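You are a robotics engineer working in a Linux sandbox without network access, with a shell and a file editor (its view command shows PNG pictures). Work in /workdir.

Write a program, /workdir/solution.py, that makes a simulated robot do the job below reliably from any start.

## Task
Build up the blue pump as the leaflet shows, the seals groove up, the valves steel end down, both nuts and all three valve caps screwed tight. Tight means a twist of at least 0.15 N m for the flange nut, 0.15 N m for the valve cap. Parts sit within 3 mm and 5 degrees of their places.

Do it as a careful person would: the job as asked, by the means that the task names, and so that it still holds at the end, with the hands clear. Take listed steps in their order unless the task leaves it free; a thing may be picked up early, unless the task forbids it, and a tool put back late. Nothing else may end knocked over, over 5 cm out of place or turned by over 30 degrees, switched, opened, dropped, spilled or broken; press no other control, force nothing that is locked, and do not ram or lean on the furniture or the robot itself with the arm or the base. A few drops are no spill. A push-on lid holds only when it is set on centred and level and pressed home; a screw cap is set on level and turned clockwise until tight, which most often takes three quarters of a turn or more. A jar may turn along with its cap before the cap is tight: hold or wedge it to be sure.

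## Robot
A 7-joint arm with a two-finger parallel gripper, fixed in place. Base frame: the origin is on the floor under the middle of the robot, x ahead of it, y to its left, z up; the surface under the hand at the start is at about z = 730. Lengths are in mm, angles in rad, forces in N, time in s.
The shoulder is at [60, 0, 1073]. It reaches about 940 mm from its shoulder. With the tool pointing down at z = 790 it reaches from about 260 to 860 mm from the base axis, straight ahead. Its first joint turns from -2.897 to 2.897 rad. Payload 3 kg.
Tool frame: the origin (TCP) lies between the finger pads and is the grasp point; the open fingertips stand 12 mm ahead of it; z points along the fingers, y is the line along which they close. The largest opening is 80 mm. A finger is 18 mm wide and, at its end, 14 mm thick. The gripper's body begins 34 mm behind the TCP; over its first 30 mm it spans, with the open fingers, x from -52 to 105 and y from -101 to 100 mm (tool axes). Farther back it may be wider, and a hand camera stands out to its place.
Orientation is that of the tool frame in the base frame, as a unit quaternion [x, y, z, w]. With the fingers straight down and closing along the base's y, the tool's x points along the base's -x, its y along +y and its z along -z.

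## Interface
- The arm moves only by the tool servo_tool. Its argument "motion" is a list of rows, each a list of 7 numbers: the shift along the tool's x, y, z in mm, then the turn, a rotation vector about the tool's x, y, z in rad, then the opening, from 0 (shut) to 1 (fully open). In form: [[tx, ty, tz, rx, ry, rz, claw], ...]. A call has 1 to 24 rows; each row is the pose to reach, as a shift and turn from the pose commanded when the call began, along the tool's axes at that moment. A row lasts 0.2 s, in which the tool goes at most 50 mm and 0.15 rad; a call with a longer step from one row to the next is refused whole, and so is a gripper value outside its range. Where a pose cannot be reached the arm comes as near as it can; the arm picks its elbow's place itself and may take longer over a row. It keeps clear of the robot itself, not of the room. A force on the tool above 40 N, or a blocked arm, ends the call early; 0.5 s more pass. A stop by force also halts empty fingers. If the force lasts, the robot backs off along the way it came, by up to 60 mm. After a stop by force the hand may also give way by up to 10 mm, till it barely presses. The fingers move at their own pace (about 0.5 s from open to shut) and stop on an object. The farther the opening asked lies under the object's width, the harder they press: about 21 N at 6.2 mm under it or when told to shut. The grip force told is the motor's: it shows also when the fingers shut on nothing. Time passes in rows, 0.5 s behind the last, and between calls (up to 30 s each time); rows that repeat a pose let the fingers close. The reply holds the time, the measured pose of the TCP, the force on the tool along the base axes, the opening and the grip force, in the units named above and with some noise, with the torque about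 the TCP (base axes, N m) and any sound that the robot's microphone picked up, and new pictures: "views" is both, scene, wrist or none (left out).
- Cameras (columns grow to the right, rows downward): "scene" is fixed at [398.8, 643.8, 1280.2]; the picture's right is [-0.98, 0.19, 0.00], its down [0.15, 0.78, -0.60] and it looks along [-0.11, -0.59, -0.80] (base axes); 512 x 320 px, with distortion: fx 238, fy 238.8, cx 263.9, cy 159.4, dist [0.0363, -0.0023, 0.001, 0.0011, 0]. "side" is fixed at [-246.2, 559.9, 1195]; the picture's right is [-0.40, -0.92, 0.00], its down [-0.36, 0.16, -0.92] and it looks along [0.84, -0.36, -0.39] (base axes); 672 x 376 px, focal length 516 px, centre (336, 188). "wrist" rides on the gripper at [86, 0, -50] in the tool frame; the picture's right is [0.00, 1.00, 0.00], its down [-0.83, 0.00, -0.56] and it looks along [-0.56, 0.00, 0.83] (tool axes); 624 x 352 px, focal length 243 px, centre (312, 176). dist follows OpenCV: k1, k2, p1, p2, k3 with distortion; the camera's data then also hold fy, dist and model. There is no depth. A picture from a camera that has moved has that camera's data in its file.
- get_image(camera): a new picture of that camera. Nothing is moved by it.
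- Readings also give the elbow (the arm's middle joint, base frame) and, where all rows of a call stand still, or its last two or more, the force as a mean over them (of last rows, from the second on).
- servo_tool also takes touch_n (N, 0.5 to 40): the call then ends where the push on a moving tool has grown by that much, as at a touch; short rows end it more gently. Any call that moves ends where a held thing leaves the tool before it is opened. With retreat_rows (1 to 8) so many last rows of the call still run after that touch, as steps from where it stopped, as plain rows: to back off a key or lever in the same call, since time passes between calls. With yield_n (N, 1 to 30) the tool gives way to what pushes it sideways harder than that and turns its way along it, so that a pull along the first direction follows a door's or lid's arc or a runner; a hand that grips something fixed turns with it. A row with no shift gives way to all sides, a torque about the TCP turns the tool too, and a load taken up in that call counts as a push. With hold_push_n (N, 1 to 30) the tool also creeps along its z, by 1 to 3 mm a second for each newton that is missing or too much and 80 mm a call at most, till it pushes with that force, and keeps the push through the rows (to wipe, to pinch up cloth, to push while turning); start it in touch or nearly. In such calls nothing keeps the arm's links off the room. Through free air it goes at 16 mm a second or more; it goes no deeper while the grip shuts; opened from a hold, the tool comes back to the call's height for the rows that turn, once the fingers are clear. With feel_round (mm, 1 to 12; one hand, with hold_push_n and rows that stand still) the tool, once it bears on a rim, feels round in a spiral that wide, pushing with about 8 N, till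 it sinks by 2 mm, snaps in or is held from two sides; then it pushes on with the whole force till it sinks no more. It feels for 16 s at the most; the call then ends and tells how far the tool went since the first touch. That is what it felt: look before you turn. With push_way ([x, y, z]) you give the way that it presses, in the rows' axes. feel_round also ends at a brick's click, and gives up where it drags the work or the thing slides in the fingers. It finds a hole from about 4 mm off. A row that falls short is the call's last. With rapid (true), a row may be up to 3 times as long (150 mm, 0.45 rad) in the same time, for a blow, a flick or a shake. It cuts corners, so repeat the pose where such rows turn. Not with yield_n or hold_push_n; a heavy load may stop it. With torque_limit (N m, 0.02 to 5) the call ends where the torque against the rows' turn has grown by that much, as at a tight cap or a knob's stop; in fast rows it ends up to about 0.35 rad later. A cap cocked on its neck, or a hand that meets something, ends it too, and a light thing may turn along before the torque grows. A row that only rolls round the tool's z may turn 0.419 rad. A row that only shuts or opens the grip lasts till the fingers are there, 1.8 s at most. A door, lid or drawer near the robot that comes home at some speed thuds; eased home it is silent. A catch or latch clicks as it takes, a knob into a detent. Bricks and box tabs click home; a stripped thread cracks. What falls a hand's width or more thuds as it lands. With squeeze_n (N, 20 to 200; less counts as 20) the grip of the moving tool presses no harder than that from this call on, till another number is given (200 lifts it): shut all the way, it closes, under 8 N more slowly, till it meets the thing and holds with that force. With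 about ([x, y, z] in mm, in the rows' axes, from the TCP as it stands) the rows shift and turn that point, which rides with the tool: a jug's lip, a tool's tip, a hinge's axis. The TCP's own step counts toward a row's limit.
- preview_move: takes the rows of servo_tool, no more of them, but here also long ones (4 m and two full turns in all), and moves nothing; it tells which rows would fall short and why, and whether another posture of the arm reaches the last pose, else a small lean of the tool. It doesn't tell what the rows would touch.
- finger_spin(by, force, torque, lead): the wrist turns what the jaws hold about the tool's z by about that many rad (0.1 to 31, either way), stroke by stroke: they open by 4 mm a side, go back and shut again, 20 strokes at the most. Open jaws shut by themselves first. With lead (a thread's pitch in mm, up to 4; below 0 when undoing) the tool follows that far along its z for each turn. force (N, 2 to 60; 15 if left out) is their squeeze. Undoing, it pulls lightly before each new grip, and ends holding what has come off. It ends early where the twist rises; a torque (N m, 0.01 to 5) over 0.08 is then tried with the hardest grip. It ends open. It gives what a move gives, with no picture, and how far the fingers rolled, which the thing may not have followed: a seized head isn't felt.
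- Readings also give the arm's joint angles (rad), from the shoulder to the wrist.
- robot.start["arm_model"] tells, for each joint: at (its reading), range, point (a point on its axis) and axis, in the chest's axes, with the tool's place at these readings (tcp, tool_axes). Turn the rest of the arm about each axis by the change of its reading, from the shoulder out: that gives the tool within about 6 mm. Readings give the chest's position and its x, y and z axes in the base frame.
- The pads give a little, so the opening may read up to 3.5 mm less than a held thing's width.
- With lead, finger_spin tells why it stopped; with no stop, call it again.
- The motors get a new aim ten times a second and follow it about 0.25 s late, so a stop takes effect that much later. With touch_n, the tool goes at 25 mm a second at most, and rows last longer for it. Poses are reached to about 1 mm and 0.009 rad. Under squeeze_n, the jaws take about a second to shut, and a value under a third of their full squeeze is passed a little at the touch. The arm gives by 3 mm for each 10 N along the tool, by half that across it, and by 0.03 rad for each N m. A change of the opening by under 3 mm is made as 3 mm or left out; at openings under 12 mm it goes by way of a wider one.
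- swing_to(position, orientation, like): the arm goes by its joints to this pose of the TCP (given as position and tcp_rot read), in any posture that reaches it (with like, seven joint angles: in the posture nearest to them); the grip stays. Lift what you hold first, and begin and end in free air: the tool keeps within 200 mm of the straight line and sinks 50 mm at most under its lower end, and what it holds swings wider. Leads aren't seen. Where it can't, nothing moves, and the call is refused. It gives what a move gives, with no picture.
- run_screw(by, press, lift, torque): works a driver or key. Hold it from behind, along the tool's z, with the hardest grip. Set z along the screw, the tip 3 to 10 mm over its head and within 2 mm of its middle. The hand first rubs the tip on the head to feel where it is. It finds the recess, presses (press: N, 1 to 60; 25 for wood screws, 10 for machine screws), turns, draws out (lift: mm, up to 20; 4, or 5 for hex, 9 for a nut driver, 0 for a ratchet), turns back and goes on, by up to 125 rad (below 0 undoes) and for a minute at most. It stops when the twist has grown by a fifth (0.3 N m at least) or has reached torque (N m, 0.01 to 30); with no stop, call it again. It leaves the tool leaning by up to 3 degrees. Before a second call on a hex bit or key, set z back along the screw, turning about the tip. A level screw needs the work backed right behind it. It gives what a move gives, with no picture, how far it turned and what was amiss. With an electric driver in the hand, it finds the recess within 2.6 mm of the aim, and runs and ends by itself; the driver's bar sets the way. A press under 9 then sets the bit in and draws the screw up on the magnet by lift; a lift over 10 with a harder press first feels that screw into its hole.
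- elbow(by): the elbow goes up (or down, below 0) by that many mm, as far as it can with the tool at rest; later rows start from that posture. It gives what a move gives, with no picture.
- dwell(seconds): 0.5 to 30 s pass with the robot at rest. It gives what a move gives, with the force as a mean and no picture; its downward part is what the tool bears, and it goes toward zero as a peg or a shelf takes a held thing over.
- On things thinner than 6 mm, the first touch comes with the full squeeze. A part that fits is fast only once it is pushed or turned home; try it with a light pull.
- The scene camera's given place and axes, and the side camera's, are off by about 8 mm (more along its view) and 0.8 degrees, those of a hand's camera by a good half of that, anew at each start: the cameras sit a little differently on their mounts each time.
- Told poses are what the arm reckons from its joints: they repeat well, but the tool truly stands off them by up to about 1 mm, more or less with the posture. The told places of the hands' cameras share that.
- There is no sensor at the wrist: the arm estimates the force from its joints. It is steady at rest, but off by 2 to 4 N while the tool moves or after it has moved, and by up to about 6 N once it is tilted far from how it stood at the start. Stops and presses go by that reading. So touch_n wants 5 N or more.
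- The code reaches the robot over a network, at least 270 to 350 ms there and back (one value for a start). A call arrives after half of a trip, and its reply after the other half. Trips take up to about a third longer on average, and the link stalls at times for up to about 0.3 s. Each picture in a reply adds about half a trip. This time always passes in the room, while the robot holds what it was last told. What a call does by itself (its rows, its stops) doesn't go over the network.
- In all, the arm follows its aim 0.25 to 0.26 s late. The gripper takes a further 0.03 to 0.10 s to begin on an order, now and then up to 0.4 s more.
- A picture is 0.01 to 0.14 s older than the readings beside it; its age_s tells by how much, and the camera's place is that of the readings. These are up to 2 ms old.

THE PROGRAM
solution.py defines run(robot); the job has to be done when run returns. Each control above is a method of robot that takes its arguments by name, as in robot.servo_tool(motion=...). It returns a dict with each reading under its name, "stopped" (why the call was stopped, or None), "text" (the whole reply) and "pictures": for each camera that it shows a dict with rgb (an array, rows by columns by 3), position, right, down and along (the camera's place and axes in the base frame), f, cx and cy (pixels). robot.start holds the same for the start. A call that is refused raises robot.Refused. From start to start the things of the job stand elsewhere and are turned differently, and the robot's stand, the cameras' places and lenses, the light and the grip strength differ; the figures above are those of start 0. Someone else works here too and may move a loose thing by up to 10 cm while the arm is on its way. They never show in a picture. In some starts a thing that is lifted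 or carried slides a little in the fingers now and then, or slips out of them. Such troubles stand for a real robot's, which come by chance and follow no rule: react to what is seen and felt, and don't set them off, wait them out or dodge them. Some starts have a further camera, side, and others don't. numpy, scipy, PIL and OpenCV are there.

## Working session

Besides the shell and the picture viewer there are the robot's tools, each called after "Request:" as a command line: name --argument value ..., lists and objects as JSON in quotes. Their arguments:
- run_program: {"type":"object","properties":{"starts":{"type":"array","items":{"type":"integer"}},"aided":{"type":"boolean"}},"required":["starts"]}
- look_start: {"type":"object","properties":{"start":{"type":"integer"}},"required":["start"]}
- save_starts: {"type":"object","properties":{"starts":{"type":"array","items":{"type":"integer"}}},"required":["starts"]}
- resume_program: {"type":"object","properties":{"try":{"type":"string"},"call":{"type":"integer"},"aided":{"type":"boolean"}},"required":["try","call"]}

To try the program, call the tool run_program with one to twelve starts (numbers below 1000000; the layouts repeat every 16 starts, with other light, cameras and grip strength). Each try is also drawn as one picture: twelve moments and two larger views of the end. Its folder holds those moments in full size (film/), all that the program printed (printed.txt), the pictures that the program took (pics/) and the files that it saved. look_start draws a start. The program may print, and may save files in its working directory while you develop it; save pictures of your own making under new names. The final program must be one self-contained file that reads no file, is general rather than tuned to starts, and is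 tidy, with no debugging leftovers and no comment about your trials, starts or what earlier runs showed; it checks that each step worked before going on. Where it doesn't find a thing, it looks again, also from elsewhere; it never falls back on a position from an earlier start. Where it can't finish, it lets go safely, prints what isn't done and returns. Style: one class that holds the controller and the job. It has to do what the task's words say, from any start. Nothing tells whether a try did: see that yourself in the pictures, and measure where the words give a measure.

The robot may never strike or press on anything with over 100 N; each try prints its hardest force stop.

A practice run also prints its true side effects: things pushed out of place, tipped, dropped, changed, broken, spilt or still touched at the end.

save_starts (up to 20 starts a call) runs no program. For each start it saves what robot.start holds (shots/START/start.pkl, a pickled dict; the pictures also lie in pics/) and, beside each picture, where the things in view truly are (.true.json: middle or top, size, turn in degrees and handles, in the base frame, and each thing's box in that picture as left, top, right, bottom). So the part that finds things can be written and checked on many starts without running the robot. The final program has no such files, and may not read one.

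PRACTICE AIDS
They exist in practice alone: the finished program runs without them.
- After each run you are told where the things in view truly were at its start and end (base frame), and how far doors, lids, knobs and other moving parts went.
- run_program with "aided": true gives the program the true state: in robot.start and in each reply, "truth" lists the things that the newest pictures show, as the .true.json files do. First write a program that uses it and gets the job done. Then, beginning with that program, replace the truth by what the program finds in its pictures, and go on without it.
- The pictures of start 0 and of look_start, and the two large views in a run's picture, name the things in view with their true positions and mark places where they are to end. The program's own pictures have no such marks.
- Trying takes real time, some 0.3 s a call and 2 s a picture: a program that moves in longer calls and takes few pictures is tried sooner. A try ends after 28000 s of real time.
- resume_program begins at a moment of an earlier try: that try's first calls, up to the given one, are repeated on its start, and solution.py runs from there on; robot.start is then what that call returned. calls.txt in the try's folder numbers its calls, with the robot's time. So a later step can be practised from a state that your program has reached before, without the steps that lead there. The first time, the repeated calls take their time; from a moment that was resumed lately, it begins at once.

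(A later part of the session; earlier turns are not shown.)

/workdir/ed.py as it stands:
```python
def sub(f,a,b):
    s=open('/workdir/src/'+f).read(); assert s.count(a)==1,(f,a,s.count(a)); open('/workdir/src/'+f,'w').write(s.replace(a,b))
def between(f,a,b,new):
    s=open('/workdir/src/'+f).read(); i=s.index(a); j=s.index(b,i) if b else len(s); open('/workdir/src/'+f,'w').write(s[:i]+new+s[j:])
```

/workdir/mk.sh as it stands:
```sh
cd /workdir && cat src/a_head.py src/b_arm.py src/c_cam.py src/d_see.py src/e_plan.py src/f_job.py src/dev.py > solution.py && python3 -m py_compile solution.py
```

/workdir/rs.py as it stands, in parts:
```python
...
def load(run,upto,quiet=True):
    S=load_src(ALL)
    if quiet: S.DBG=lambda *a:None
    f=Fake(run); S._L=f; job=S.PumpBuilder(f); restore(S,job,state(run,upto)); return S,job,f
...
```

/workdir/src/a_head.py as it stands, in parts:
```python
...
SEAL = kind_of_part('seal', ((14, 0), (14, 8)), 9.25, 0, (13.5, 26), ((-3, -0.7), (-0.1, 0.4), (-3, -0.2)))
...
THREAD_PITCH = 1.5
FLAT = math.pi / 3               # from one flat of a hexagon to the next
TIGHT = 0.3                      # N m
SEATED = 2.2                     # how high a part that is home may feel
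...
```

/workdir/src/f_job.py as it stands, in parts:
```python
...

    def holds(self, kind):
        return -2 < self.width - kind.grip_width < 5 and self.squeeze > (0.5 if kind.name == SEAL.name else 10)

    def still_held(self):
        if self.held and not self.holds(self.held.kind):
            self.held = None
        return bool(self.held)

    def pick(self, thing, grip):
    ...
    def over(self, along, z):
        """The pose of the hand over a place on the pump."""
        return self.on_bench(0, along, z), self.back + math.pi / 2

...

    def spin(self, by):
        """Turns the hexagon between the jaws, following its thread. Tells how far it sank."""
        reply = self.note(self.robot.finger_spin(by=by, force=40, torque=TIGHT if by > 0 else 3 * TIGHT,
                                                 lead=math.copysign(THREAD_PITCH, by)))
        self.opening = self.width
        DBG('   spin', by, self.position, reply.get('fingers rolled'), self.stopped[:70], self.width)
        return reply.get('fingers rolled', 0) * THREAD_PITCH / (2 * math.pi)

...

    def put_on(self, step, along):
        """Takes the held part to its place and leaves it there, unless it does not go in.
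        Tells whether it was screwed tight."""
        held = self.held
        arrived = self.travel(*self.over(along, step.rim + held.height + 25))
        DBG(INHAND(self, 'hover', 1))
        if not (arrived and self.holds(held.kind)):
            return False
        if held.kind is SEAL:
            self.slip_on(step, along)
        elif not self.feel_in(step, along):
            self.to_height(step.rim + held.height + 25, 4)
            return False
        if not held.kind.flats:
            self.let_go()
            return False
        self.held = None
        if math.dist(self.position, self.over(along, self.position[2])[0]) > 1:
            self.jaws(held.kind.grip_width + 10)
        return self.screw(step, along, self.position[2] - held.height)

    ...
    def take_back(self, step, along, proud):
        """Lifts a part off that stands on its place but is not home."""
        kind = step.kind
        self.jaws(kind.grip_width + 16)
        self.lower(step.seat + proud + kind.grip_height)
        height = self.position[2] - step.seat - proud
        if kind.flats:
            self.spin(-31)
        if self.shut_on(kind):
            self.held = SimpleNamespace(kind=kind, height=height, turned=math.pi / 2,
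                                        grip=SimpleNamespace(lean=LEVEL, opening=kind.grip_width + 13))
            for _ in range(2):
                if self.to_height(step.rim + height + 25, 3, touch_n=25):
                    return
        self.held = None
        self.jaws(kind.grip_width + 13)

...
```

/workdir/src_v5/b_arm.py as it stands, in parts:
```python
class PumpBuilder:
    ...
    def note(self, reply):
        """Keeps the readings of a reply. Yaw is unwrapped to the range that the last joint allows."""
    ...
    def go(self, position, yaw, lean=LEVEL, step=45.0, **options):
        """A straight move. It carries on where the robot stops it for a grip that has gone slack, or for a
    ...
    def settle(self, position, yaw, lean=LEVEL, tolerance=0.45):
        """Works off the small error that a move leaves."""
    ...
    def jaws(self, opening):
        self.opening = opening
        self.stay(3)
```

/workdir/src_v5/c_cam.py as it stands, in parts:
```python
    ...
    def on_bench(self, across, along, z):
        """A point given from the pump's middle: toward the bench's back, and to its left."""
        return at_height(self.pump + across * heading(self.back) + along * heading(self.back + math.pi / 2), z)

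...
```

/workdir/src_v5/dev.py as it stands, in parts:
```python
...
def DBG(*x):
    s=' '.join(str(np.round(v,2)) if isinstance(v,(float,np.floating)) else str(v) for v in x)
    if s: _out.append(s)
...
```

```bash
cd /workdir; grep -A16 "^inspect 832" runs/051_start61/out.txt | cut -c1-170; grep -B14 -A3 "^MADE nut 0 79" runs/051_start61/out.txt | cut -c1-170; grep -B14 -A3 "^MADE dowel 0 90" runs/051_start61/out.txt | cut -c1-170; echo; grep -B8 -A3 "sound 83 " runs/051_start51/out.txt | cut -c1-170;  grep -B10 -A3 "sound 478 " runs/051_start51/out.txt | cut -c1-170; python3 - <<'E'
import pickle
for run,a,b in (('051_start61',838,846),('051_start51',474,480)):
  C=pickle.load(open(f'runs/{run}/log.pkl','rb'))
  for i in range(a,b):
    n,kw,r=C[i]; print(i,n,len(kw.get('motion',[])),r.get('time_s'),r.get('position'),r.get('gripper_width'),r.get('grasp_force'),(r.get('stopped') or '')[:50])
E
```

```text
inspect 832 [630.02 367.25] 4 ('dowel', 1.57, array([629.76, 367.44]), np.float64(6.44), np.float64(0.47)) true [630.0, 367.0, 738.0] yaw 96.0 tilt 90 z [729.0, 746.0]
pick 832 dowel [629.76 367.44] yaw 6.44 [ 0.  -0.2  0. ] 10
   travel [ 0.04 -0.14  0.3 ]  [ 0.75  0.73 -0.17  1.83  0.06  0.41  0.42]
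  down [ 0.04 -0.24  0.1 ] 
  shut [ 0.04 -0.24  0.3 ] 13.9 40.9 
  !! tilted 840 ('hollow dowel', 630.0, 367.0, 737.0, 90)
  inhand shut #840 w 13.9 f 40.9 tool [ 1.68 -0.21  9.45] tilt 90 yaw 100.0
spots [2, 0]
aside 842 [180.33 327.22 730.  ] 2.36 8.5
  !! 843 [180.0, 328.3, 903.3] 0.0 stopped in row 19: the held thing left the tool; the commanded pose is
  !! sound 843 heard: thud
  !! sound 844 heard: thud, thud, thud
   travel [-0.33  0.38  0.4 ]  [ 1.09  0.23  0.26  2.77  1.18  0.12 -2.2 ]
  !! tilted 851 ('hollow dowel', -1094.0, -1333.0, 8.0, 90)
  inhand aside #851 w 0.0 f 31.7 tool [  79.83 -122.43   29.54] tilt 0 yaw -180.0
   travel [-0.47  0.22 -1.4 ]  [ 0.55 -0.05  0.28  2.54  0.03  0.65  0.03]
head merits [0.58, 0.47, 0.43, 0.43, 0.42, 0.41, 0.41, 0.41]
   lower 1.2 False [-1.7 -1.1  3.1]
   lower 1.2 False [-2.  -1.8  6. ]
pick 426 nut [310.2 539.3] yaw 2.88 [0.  0.9 0. ] 12
   travel [-0.82 -0.21 -0.2 ]  [ 1.42  0.69 -0.08  1.92 -1.1   0.99 -0.67]
  down [0.48 0.49 0.7 ] 
  shut [-0.22 -0.11  0.  ] 22.4 41.4 
  inhand shut #437 w 22.4 f 41.4 tool [-4.42 -0.09  9.35] tilt 0 yaw 23.0
spots [2, 2, 0]
aside 439 [611.72 278.14 730.  ] 1.83 11.5
   travel [ 0.28 -0.44  0.5 ]  [ 0.49  0.68 -0.11  1.9   0.93  0.73 -2.19]
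  !! tilted 446 ('flange nut', 609.0, 287.0, 780.0, 79)
  inhand aside #446 w 16.2 f 41.3 tool [-7.03  0.23  6.92] tilt 79 yaw 9.0
  !! tilted 448 ('flange nut', 610.0, 287.0, 797.0, 79)
   made 448 [611.4 278.3 799.6] w 16.2 41.0 ([610.0, 287.0, 797.0], 79, [780.0, 814.0])
MADE nut 0 79 [207.5 172.6]
pick 449 nut [610. 287.] yaw 0.1 [0.  0.2 0. ] 12
   travel [ 0.5 -0.6 -0.2]  [ 0.66  0.71 -0.22  1.75  0.28  0.89  0.19]
  down [ 0.4  0.4 11.5] stopped in row 3: the force on the tool changed by
   travel [-0.22 -0.21 -0.8 ]  [ 1.24  0.69  0.12  1.9  -1.21  1.08 -0.64]
  down [-0.52  0.39  0.  ] 
  shut [0.38 0.09 1.2 ] 16.2 40.5 
  inhand shut #753 w 16.2 f 40.5 tool [ 3.34 -0.61  0.21] tilt 2 yaw 20.0
spots [2, 2, 0]
aside 755 [610.3  279.55 730.  ] 1.83 11.5
   travel [ 0.2  -0.75 -0.2 ]  [ 0.29  0.67  0.11  1.92  0.78  0.63 -2.12]
  !! tilted 762 ('hollow dowel', 630.0, 367.0, 738.0, 90)
  !! tilted 762 ('flange nut', 608.0, 288.0, 776.0, 82)
  inhand aside #762 w 16.2 f 40.7 tool [-48.3  -42.47  76.84] tilt 90 yaw 96.0
   lower 3.3 True [-1.6  0.8  1.7]
   lower 3.3 True [-1.8  1.   1.3]
  !! tilted 769 ('flange nut', 614.0, 291.0, 740.0, 108)
   made 769 [609.5 280.  799.4] w 27.2 0.2 ([630.0, 367.0, 738.0], 90, [729.0, 746.0])
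MADE dowel 0 90 [19.6 87.3]
RECOVER dowel 770
   travel [-0.37  0.52  0.6 ]  [ 0.58 -0.05  0.26  2.54  0.02  0.65  0.03]
head merits [0.58, 0.46, 0.38, 0.38, 0.38, 0.37, 0.37, 0.37]

   travel [ 0.05  0.01 -0.1 ]  [ 0.32  0.96  0.03  1.3  -0.03  0.87 -0.87]
  refind nut [0.45 0.42] str 0.83 share 1.0 true [762.0, 246.0, 737.0] yaw 129.0 tilt 0 z [730.0, 744.0] est [761.7  245.71]
  down [-0.2   0.19 -0.6 ] 
  shut [-0.3   0.19 -0.7 ] 16.4 43.9 
  inhand shut #81 w 16.4 f 43.9 tool [-0.29 -0.57  9.3 ] tilt 0 yaw 129.0
spots [0]
aside 83 [635.69 194.26 730.  ] 1.66 12
  !! 83 [760.7, 246.0, 905.5] 0.0 stopped in row 5: the held thing left the tool; the commanded pose is 
  !! sound 83 heard: thud
   travel [ 0.11 -0.56  0.6 ]  [ 0.24  0.64  0.08  1.97 -0.1   0.54 -1.27]
  !! tilted 90 ('flange nut', 763.0, 328.0, 740.0, 108)
  inhand aside #90 w 0.0 f 34.0 tool [-121.5  -138.72   40.43] tilt 108 yaw -143.0
   travel [-0.58  1.08  0.9 ]  [ 0.94  0.51  0.11  2.25 -0.14  0.39 -2.76]
inspect 465 [318.68 465.52] 4 ('valve', 3.14, array([318.67, 465.25]), np.float64(0.0), np.float64(0.64)) true [319.0, 465.0, 742.0] yaw 119.0 tilt 180 z [730.0, 754.0]
pick 465 valve [318.67 465.25] yaw 6.28 [ 0.  -0.5  0. ] 11.5
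   travel [-0.87 -0.65  0.2 ]  [ 1.63  0.51 -0.53  2.32 -0.88  0.27  2.03]
  down [-0.17  0.05  0.2 ] 
  shut [-0.37 -0.25 -0.1 ] 15.0 44.1 
  inhand shut #474 w 15.0 f 44.1 tool [-1.69  0.01  5.69] tilt 180 yaw 119.0
spots [4, 4, 0]
aside 476 [342.69 495.24 730.  ] 0.79 8.5
  !! 478 [342.5, 495.6, 823.3] 0.0 stopped in row 4: the held thing left the tool; the commanded pose is 
  !! sound 478 heard: thud
   travel [0.01 0.46 0.  ]  [ 1.15  1.1  -0.25  1.14  0.34  1.83  0.07]
  !! tilted 482 ('cage valve', 489.0, 639.0, 742.0, 180)
  inhand aside #482 w 0.0 f 33.4 tool [-159.7    -1.89 -134.8 ] tilt 180 yaw 176.0
838 servo_tool 2 1486.8 [629.8, 367.2, 746.4] 20.0 0.1 
839 servo_tool 2 1488.2 [629.8, 367.2, 746.6] 13.9 40.9 
840 get_image 0 None None None None 
841 servo_tool 3 1490.2 [629.8, 367.6, 761.2] 13.9 40.8 
842 servo_tool 5 1492.5 [628.8, 367.5, 905.2] 13.9 40.5 
843 servo_tool 19 1497.3 [180.0, 328.3, 903.3] 0.0 31.4 stopped in row 19: the held thing left the tool; t
844 servo_tool 1 1498.5 [181.2, 327.5, 904.7] 0.0 32.2 
845 servo_tool 5 1500.3 [180.0, 327.6, 782.0] 0.0 31.6 
474 get_image 0 None None None None 
475 servo_tool 3 796.5 [314.4, 465.3, 761.7] 15.0 43.9 
476 servo_tool 5 799.0 [314.5, 464.0, 905.0] 14.8 44.1 
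477 servo_tool 16 803.2 [342.1, 496.0, 905.5] 15.0 44.1 
478 servo_tool 5 804.7 [342.5, 495.6, 823.3] 0.0 32.9 stopped in row 4: the held thing left the tool; th
479 servo_tool 2 805.9 [342.7, 495.7, 782.8] 0.0 33.0 
```

```bash
cd /workdir; for r in runs/050_*; do echo "$r: $(grep -A6 screwed $r/out.txt | grep -E 'screwed|press' | cut -c1-64 | sed -e 's/stopped.*twist.*/TW/; s/screwed//' | tr -s ' ' | tr '\n' '|')"; done; python3 - <<'E'
import pickle
C=pickle.load(open('runs/050_start59/log.pkl','rb'))
k=[i for i,c in enumerate(C) if c[0]=='finger_spin' and c[2].get('stopped')]
for i in k[:5]: print(i,C[i][1],'\n',C[i][2]['text'][-420:],'\n')
E
```

```text
runs/050_start54:  24 839.53 True | press -0.6| 24 839.83 True | press -0.5| 10 838.05 True the twist at the wrist rose to the torq| press -0.8| 10 838.15 True the twist at the wrist rose to the torq| press -0.8| 9 838.1 True the twist at the wrist rose to the torque| press -0.7|
runs/050_start55:  18 842.78 True the twist at the wrist rose to the torq| press 0.2| 19 842.71 True the twist at the wrist rose to the torq| press 0.3| 10 838.15 True the twist at the wrist rose to the torq| press -0.2| 9 838.63 True the twist at the wrist rose to the torqu| press 0.0| 9 838.39 True the twist at the wrist rose to the torqu| press -0.1|
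runs/050_start56:  18 843.26 True the twist at the wrist rose to the torq| press 0.9| 19 842.61 True the twist at the wrist rose to the torq| press 0.7| 10 841.15 True the twist at the wrist rose to the torq| press 0.1| 9 838.28 True the twist at the wrist rose to the torqu| press 0.2| 9 838.29 True the twist at the wrist rose to the torqu| press 0.3|
runs/050_start58:  18 842.99 True the twist at the wrist rose to the torq| press 0.4| 18 843.29 True the twist at the wrist rose to the torq| press 0.3| 9 838.68 True the twist at the wrist rose to the torqu| press -0.1| 9 838.5 True the twist at the wrist rose to the torque| press 0.0| 9 838.69 True the twist at the wrist rose to the torqu| press -0.1|
runs/050_start59:  18 842.65 True the twist at the wrist rose to the torq| press 0.5| 18 842.89 True the twist at the wrist rose to the torq| press 0.4| 9 838.89 True the twist at the wrist rose to the torqu| press -0.1| 9 838.89 True the twist at the wrist rose to the torqu| press 0.0| 9 838.49 True the twist at the wrist rose to the torqu| press 0.0|
runs/050_start62:  18 842.89 True the twist at the wrist rose to the torq| press 0.7| 18 843.2 True the twist at the wrist rose to the torqu| press 0.7| 9 838.19 True the twist at the wrist rose to the torqu| press 0.4| 9 838.1 True the twist at the wrist rose to the torque| press 0.4| 9 838.51 True the twist at the wrist rose to the torqu| press 0.3|
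runs/050_start69:  18 842.96 True the twist at the wrist rose to the torq| press 0.0| 18 843.7 True the twist at the wrist rose to the torqu| press -0.2| 9 838.58 True the twist at the wrist rose to the torqu| press -0.5| 9 839.2 True the twist at the wrist rose to the torque| press -0.4| 9 841.3 True the twist at the wrist rose to the torque| press -0.5|
runs/050_start73:  18 843.09 True the twist at the wrist rose to the torq| press -0.1| 18 843.39 True the twist at the wrist rose to the torq| press 0.0| 8 838.96 True the twist at the wrist rose to the torqu| press -0.3| 8 838.65 True the twist at the wrist rose to the torqu| press -0.4| 9 838.5 True the twist at the wrist rose to the torque| press -0.2|
runs/050_start76:  23 839.97 True | press 0.0| 19 842.03 True the twist at the wrist rose to the torq| press 0.2| 10 838.45 True the twist at the wrist rose to the torq| press -0.3| 10 838.25 True the twist at the wrist rose to the torq| press -0.2| 10 838.15 True the twist at the wrist rose to the torq| press -0.2|
runs/050_start77:  18 843.26 True the twist at the wrist rose to the torq| press 0.4| 18 843.21 True the twist at the wrist rose to the torq| press 0.5| 9 838.6 True the twist at the wrist rose to the torque| press 0.2| 9 838.78 True the twist at the wrist rose to the torqu| press 0.0| 9 838.6 True the twist at the wrist rose to the torque| press 0.0|
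409 {'by': np.float64(2.099377114380167), 'force': 40, 'torque': 0.3, 'lead': 1.5} 
 001]
wrist_force: [0.5, -2.8, -0.1]
mean force: [0.5, -2.9, -0.09]
moment: [0.05, 0.06, 0.21]
gripper_width: 26.2
grasp_force: 0.1
joint angles: [-0.103, 0.478, 0.67, 2.149, -0.485, 0.661, -2.224]
elbow: [267.0, 30.1, 1324.1]
chest position: [-0.1, -0.1, 1072.9]
chest axes: [[1.0, 0.0, 0.0], [0.0, 1.0, 0.0], [0.0, 0.0, 1.0]]
fingers rolled: 0.209
strokes: 2
stopped: the twist at the wrist rose to the torque asked for 

489 {'by': np.float64(2.085234945880069), 'force': 40, 'torque': 0.3, 'lead': 1.5} 
 01]
wrist_force: [2.3, -2.3, -0.8]
mean force: [2.21, -2.27, -0.81]
moment: [0.07, 0.25, 0.13]
gripper_width: 26.2
grasp_force: 0.2
joint angles: [0.337, 0.421, 0.555, 2.189, -0.372, 0.621, -0.899]
elbow: [227.9, 104.9, 1333.0]
chest position: [-0.1, -0.1, 1072.9]
chest axes: [[1.0, 0.0, 0.0], [0.0, 1.0, 0.0], [0.0, 0.0, 1.0]]
fingers rolled: 1.1
strokes: 3
stopped: the twist at the wrist rose to the torque asked for 

625 {'by': np.float64(2.093427389543571), 'force': 40, 'torque': 0.3, 'lead': 1.5} 
 0.001]
wrist_force: [1.9, -0.2, 0.1]
mean force: [1.82, -0.14, 0.16]
moment: [-0.1, 0.14, 0.11]
gripper_width: 36.5
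grasp_force: 0.1
joint angles: [0.077, 0.426, 0.56, 2.18, -0.377, 0.628, -1.435]
elbow: [250.0, 58.9, 1331.9]
chest position: [-0.1, -0.1, 1072.9]
chest axes: [[1.0, 0.0, 0.0], [0.0, 1.0, 0.0], [0.0, 0.0, 1.0]]
fingers rolled: 1.082
strokes: 3
stopped: the twist at the wrist rose to the torque asked for 

700 {'by': np.float64(2.09739439530244), 'force': 40, 'torque': 0.3, 'lead': 1.5} 
 .001]
wrist_force: [2.0, -3.5, -0.5]
mean force: [2.2, -3.64, -0.43]
moment: [0.14, 0.09, 0.02]
gripper_width: 36.5
grasp_force: 0.0
joint angles: [0.136, 0.422, 0.586, 2.196, -0.398, 0.625, -1.318]
elbow: [243.8, 71.0, 1333.0]
chest position: [-0.1, -0.1, 1072.9]
chest axes: [[1.0, 0.0, 0.0], [0.0, 1.0, 0.0], [0.0, 0.0, 1.0]]
fingers rolled: 1.1
strokes: 3
stopped: the twist at the wrist rose to the torque asked for 

797 {'by': np.float64(2.093427389543571), 'force': 40, 'torque': 0.3, 'lead': 1.5} 
 -0.002]
wrist_force: [0.0, -2.6, 0.3]
mean force: [-0.14, -2.48, 0.27]
moment: [0.06, -0.02, 0.1]
gripper_width: 37.4
grasp_force: 0.0
joint angles: [0.241, 0.419, 0.571, 2.197, -0.38, 0.62, -1.248]
elbow: [236.0, 89.0, 1333.1]
chest position: [-0.1, -0.1, 1072.9]
chest axes: [[1.0, 0.0, 0.0], [0.0, 1.0, 0.0], [0.0, 0.0, 1.0]]
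fingers rolled: 1.1
strokes: 3
stopped: the twist at the wrist rose to the torque asked for 
```

```bash
cd /workdir; python3 - <<'E'
import pickle,re
for run in ('050_start54','050_start76'):
  C=pickle.load(open(f'runs/{run}/log.pkl','rb'))
  k=[i for i,c in enumerate(C) if c[0]=='finger_spin']
  print(run,max(c[2].get('grasp_force',0) for c in C))
  for i in k[15:26]+k[41:52]:
    r=C[i][2]; print(i,round(C[i][1]['by'],2),r['fingers rolled'],r['strokes'],r['moment'],r['gripper_width'],r['position'][2],round(r['time_s']-C[i-1][2]['time_s'],1),(r.get('stopped') or '')[:60],r['text'].strip().split('\n')[-1][:80])
E
for r in runs/050_*; do echo $r $(grep "inhand shut" $r/out.txt | head -1); done
```

```text
050_start54 20.8
542 2.09 2.094 2 [-0.03, -0.05, -0.14] 26.6 861.2 8.1  strokes: 2
544 2.09 2.094 2 [0.31, -0.07, -0.16] 26.6 860.3 7.7  strokes: 2
549 2.09 2.094 2 [-0.06, -0.18, -0.14] 26.6 859.8 7.8  strokes: 2
556 2.09 2.094 2 [0.17, -0.2, -0.09] 27.0 859.7 8.3  strokes: 2
559 2.1 2.094 3 [-0.07, -0.05, -0.26] 29.3 859.4 15.6  strokes: 3
561 2.12 2.129 3 [0.11, -0.01, -0.12] 29.3 860.8 15.8  strokes: 3
563 2.12 2.112 3 [0.06, -0.21, -0.08] 29.3 859.8 16.1  strokes: 3
566 2.11 2.112 3 [0.22, -0.06, -0.13] 29.3 860.2 15.5  strokes: 3
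573 2.12 2.112 3 [0.23, -0.24, -0.23] 29.4 860.6 16.1  strokes: 3
575 2.12 2.112 2 [0.27, -0.18, -0.11] 29.3 859.6 8.7  strokes: 2
609 1.05 1.047 1 [0.0, -0.13, -0.26] 26.6 868.5 6.0  strokes: 1
664 2.09 2.094 2 [0.16, -0.12, -0.13] 26.6 861.0 8.0  strokes: 2
671 2.09 2.094 2 [0.07, -0.15, -0.12] 26.6 860.2 7.4  strokes: 2
673 2.1 2.094 2 [0.23, -0.12, -0.24] 27.7 860.5 8.1  strokes: 2
680 2.09 2.094 3 [0.19, -0.15, -0.14] 29.1 859.7 16.4  strokes: 3
682 2.12 2.112 3 [0.3, -0.14, -0.29] 29.3 860.0 15.9  strokes: 3
684 2.12 2.129 3 [0.1, -0.16, -0.13] 29.3 859.7 15.3  strokes: 3
687 2.12 2.112 3 [0.1, -0.04, -0.08] 29.3 859.7 15.5  strokes: 3
691 2.12 2.112 3 [-0.01, -0.38, -0.11] 29.3 860.5 15.9  strokes: 3
698 2.11 2.112 3 [-0.02, -0.31, -0.34] 29.3 859.9 16.1  strokes: 3
816 1.05 1.047 1 [-0.03, -0.24, -0.22] 37.6 858.6 6.0  strokes: 1
818 2.1 2.094 2 [0.07, -0.16, -0.15] 37.6 862.2 8.1  strokes: 2
050_start76 21.9
488 2.1 2.094 2 [0.1, 0.06, -0.02] 26.6 861.0 8.0  strokes: 2
491 2.09 2.094 2 [0.25, 0.17, -0.07] 26.6 860.5 7.5  strokes: 2
495 2.09 2.094 2 [0.18, 0.11, -0.08] 26.6 859.3 7.7  strokes: 2
498 2.1 2.094 3 [0.01, 0.01, -0.18] 27.0 860.0 15.4  strokes: 3
500 2.12 2.129 3 [0.21, 0.11, -0.09] 29.1 859.6 14.6  strokes: 3
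506 2.11 2.112 3 [-0.06, 0.1, 0.09] 29.1 859.4 14.6  strokes: 3
508 2.12 2.129 3 [0.24, -0.03, -0.07] 29.1 859.7 14.5  strokes: 3
511 2.11 2.112 3 [0.3, -0.01, 0.01] 29.1 859.6 15.4  strokes: 3
518 2.12 2.129 3 [0.4, 0.1, 0.0] 29.1 859.4 15.7  strokes: 3
593 2.09 2.094 2 [0.27, 0.06, 0.15] 26.6 868.4 7.7  strokes: 2
596 2.09 2.094 2 [0.31, -0.09, -0.04] 26.6 867.6 7.4  strokes: 2
650 2.1 2.094 2 [0.28, 0.06, -0.05] 26.6 860.1 7.4  strokes: 2
652 2.09 2.094 3 [-0.02, 0.07, -0.05] 26.8 859.6 15.4  strokes: 3
654 2.11 0.716 2 [-0.01, 0.03, -0.06] 28.9 859.8 12.8 the twist at the wrist rose to the torque asked for stopped: the twist at the wrist rose to the torque asked for
769 1.05 1.047 1 [0.15, 0.03, 0.08] 37.6 862.7 6.3  strokes: 1
773 2.09 2.094 2 [0.09, 0.14, -0.06] 37.6 862.4 7.8  strokes: 2
776 2.09 2.094 2 [0.19, 0.28, 0.1] 37.6 861.8 7.4  strokes: 2
778 2.1 2.094 2 [0.11, -0.04, 0.03] 37.6 861.5 7.5  strokes: 2
780 2.09 2.094 2 [0.15, 0.06, 0.01] 37.6 860.7 7.4  strokes: 2
782 2.1 2.094 2 [0.09, -0.02, -0.08] 37.6 860.5 7.7  strokes: 2
786 2.09 2.094 2 [-0.01, 0.02, 0.21] 37.6 860.0 7.7  strokes: 2
788 2.09 2.094 2 [0.16, 0.01, 0.01] 37.6 859.1 7.7  strokes: 2
runs/050_start54 inhand shut w 14.4 f 20.0
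runs/050_start55 inhand shut w 14.4 f 24.0
runs/050_start56 inhand shut w 14.2 f 23.2
runs/050_start58 inhand shut w 14.1 f 29.0
runs/050_start59 inhand shut w 14.1 f 35.6
runs/050_start62 inhand shut w 14.1 f 41.3
runs/050_start69 inhand shut w 14.1 f 37.9
runs/050_start73 inhand shut w 13.9 f 44.8
runs/050_start76 inhand shut w 14.2 f 20.9
runs/050_start77 inhand shut w 14.0 f 42.8
```

```bash
cd /workdir; ls runs/050_start77; sed -n 226,232p runs/050_start77/calls.txt | cut -c1-300; grep -c spin runs/050_start77/calls.txt; python3 - <<'E'
from ed import *
sub('f_job.py','''    def holds(self, kind):
        return -2 < self.width - kind.grip_width < 5 and self.squeeze > (0.5 if kind.name == SEAL.name else 10)

    def still_held(self):
        if self.held and not self.holds(self.held.kind):
            self.held = None
        return bool(self.held)
''','''    def presses_on(self, kind):
        return self.width > 3 and self.squeeze > (0.5 if kind.name == SEAL.name else 10)

    def holds(self, kind):
        """Whether the jaws hold such a part the way they should."""
        return self.presses_on(kind) and -2 < self.width - kind.grip_width < 5

    def still_held(self):
        """Whether the part is still in the jaws, even if it has turned in them."""
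        if self.held and not self.presses_on(self.held.kind):
            self.held = None
        return bool(self.held)
''')
between('f_job.py','    def spin(self, by):','    def put_on(','''    def spin(self, by, torque):
        """Turns the hexagon between the jaws, following its thread. Tells how far it sank."""
        reply = self.note(self.robot.finger_spin(by=float(by), force=40, torque=float(torque),
                                                 lead=math.copysign(THREAD_PITCH, by)))
        self.opening = self.width
        DBG('   spin', by, torque, self.position, reply.get('fingers rolled'), self.stopped[:70], self.width)
        return reply.get('fingers rolled', 0) * THREAD_PITCH / (2 * math.pi)

    def screw(self, step, along, foot):
        """Turns a nut or cap, whose foot is at this height, in strokes that stay across the pump, where the open
        fingers miss its neighbours. Tells whether it took the twist. Weak jaws slip round at the thread's end,
        so less is asked of them from there on."""
        across = self.over(along, 0)[1]
        DBG('  set', foot)
        for _ in range(36):
            if self.squeeze < 5:
                place = self.on_bench(0, along, max(foot, step.seat) + step.kind.grip_height)
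                yaw = self.yaw + FLAT * math.floor((across - self.yaw) / FLAT + 1.25)
                self.go(place, yaw, step=5)
                self.settle(place, yaw)
            foot -= self.spin(max(FLAT, self.yaw - across + FLAT), np.interp(step.seat - foot, (2, 5), TIGHT))
            if self.stopped:
                break
        tight = 'twist' in self.stopped
        DBG('  screwed', _, foot, tight, self.stopped[:60])
        self.jaws(step.kind.grip_width + 13)
        return tight

''')
sub('f_job.py','self.spin(-31)','self.spin(-31, 3 * TIGHT[0])')
sub('a_head.py','TIGHT = 0.3                      # N m','TIGHT = (0.3, 0.18)              # the twist that is asked for, and the least that will do, in N m')
E
sh mk.sh
```

```text
calls.txt
film
film.png
log.pkl
out.txt
pics
printed.txt
solution.py
226 371.3 s servo_tool
227 373.9 s servo_tool
228 377.9 s servo_tool
229 379.9 s servo_tool
230 381.1 s servo_tool
231 382.1 s servo_tool
232 383.2 s servo_tool
68
```

```bash
cd /workdir; sh mk.sh; wc src/*.py solution.py; ls; cat mk.sh
```

```text
   371   2698  18291 src/a_head.py
   116    699   5835 src/b_arm.py
   250   1658  14126 src/c_cam.py
   292   2157  17859 src/d_see.py
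    69    289   3694 src/dev.py
   167   1315  10891 src/e_plan.py
   436   2337  22210 src/f_job.py
    19     92    899 src/z_tmp.py
  1701  11153  92906 solution.py
  3421  22398 186711 total
__pycache__
cl.py
crops.py
devlog.py
ed.py
exp.py
fit0.py
geo.py
jt.py
last.py
lib0.py
lib1.py
mk.sh
mkdev.py
mkds.py
mkfd.py
mkih.py
mkmaps.py
mkx.sh
mont.py
o.sh
pics
rp.py
rs.py
runs
shots
slips.py
solution.py
src
src_v1
src_v2
src_v3
src_v4
src_v5
st.py
start0
t1.py
t10.py
t11.py
t12.py
t13.py
t14.py
t15.py
t16.py
t17.py
t18.py
t19.py
t2.py
t20.py
t21.py
t22.py
t23.py
t24.py
t25.py
t26.py
t27.py
t28.py
t29.py
t3.py
t30.py
t31.py
t32.py
t33.py
t34.py
t35.py
t36.py
t37.py
t38.py
t39.py
t4.py
t40.py
t41.py
t42.py
t5.py
t6.py
t7.py
t8.py
t9.py
v
x
zoom.py
cd /workdir && cat src/a_head.py src/b_arm.py src/c_cam.py src/d_see.py src/e_plan.py src/f_job.py src/dev.py > solution.py && python3 -m py_compile solution.py
```

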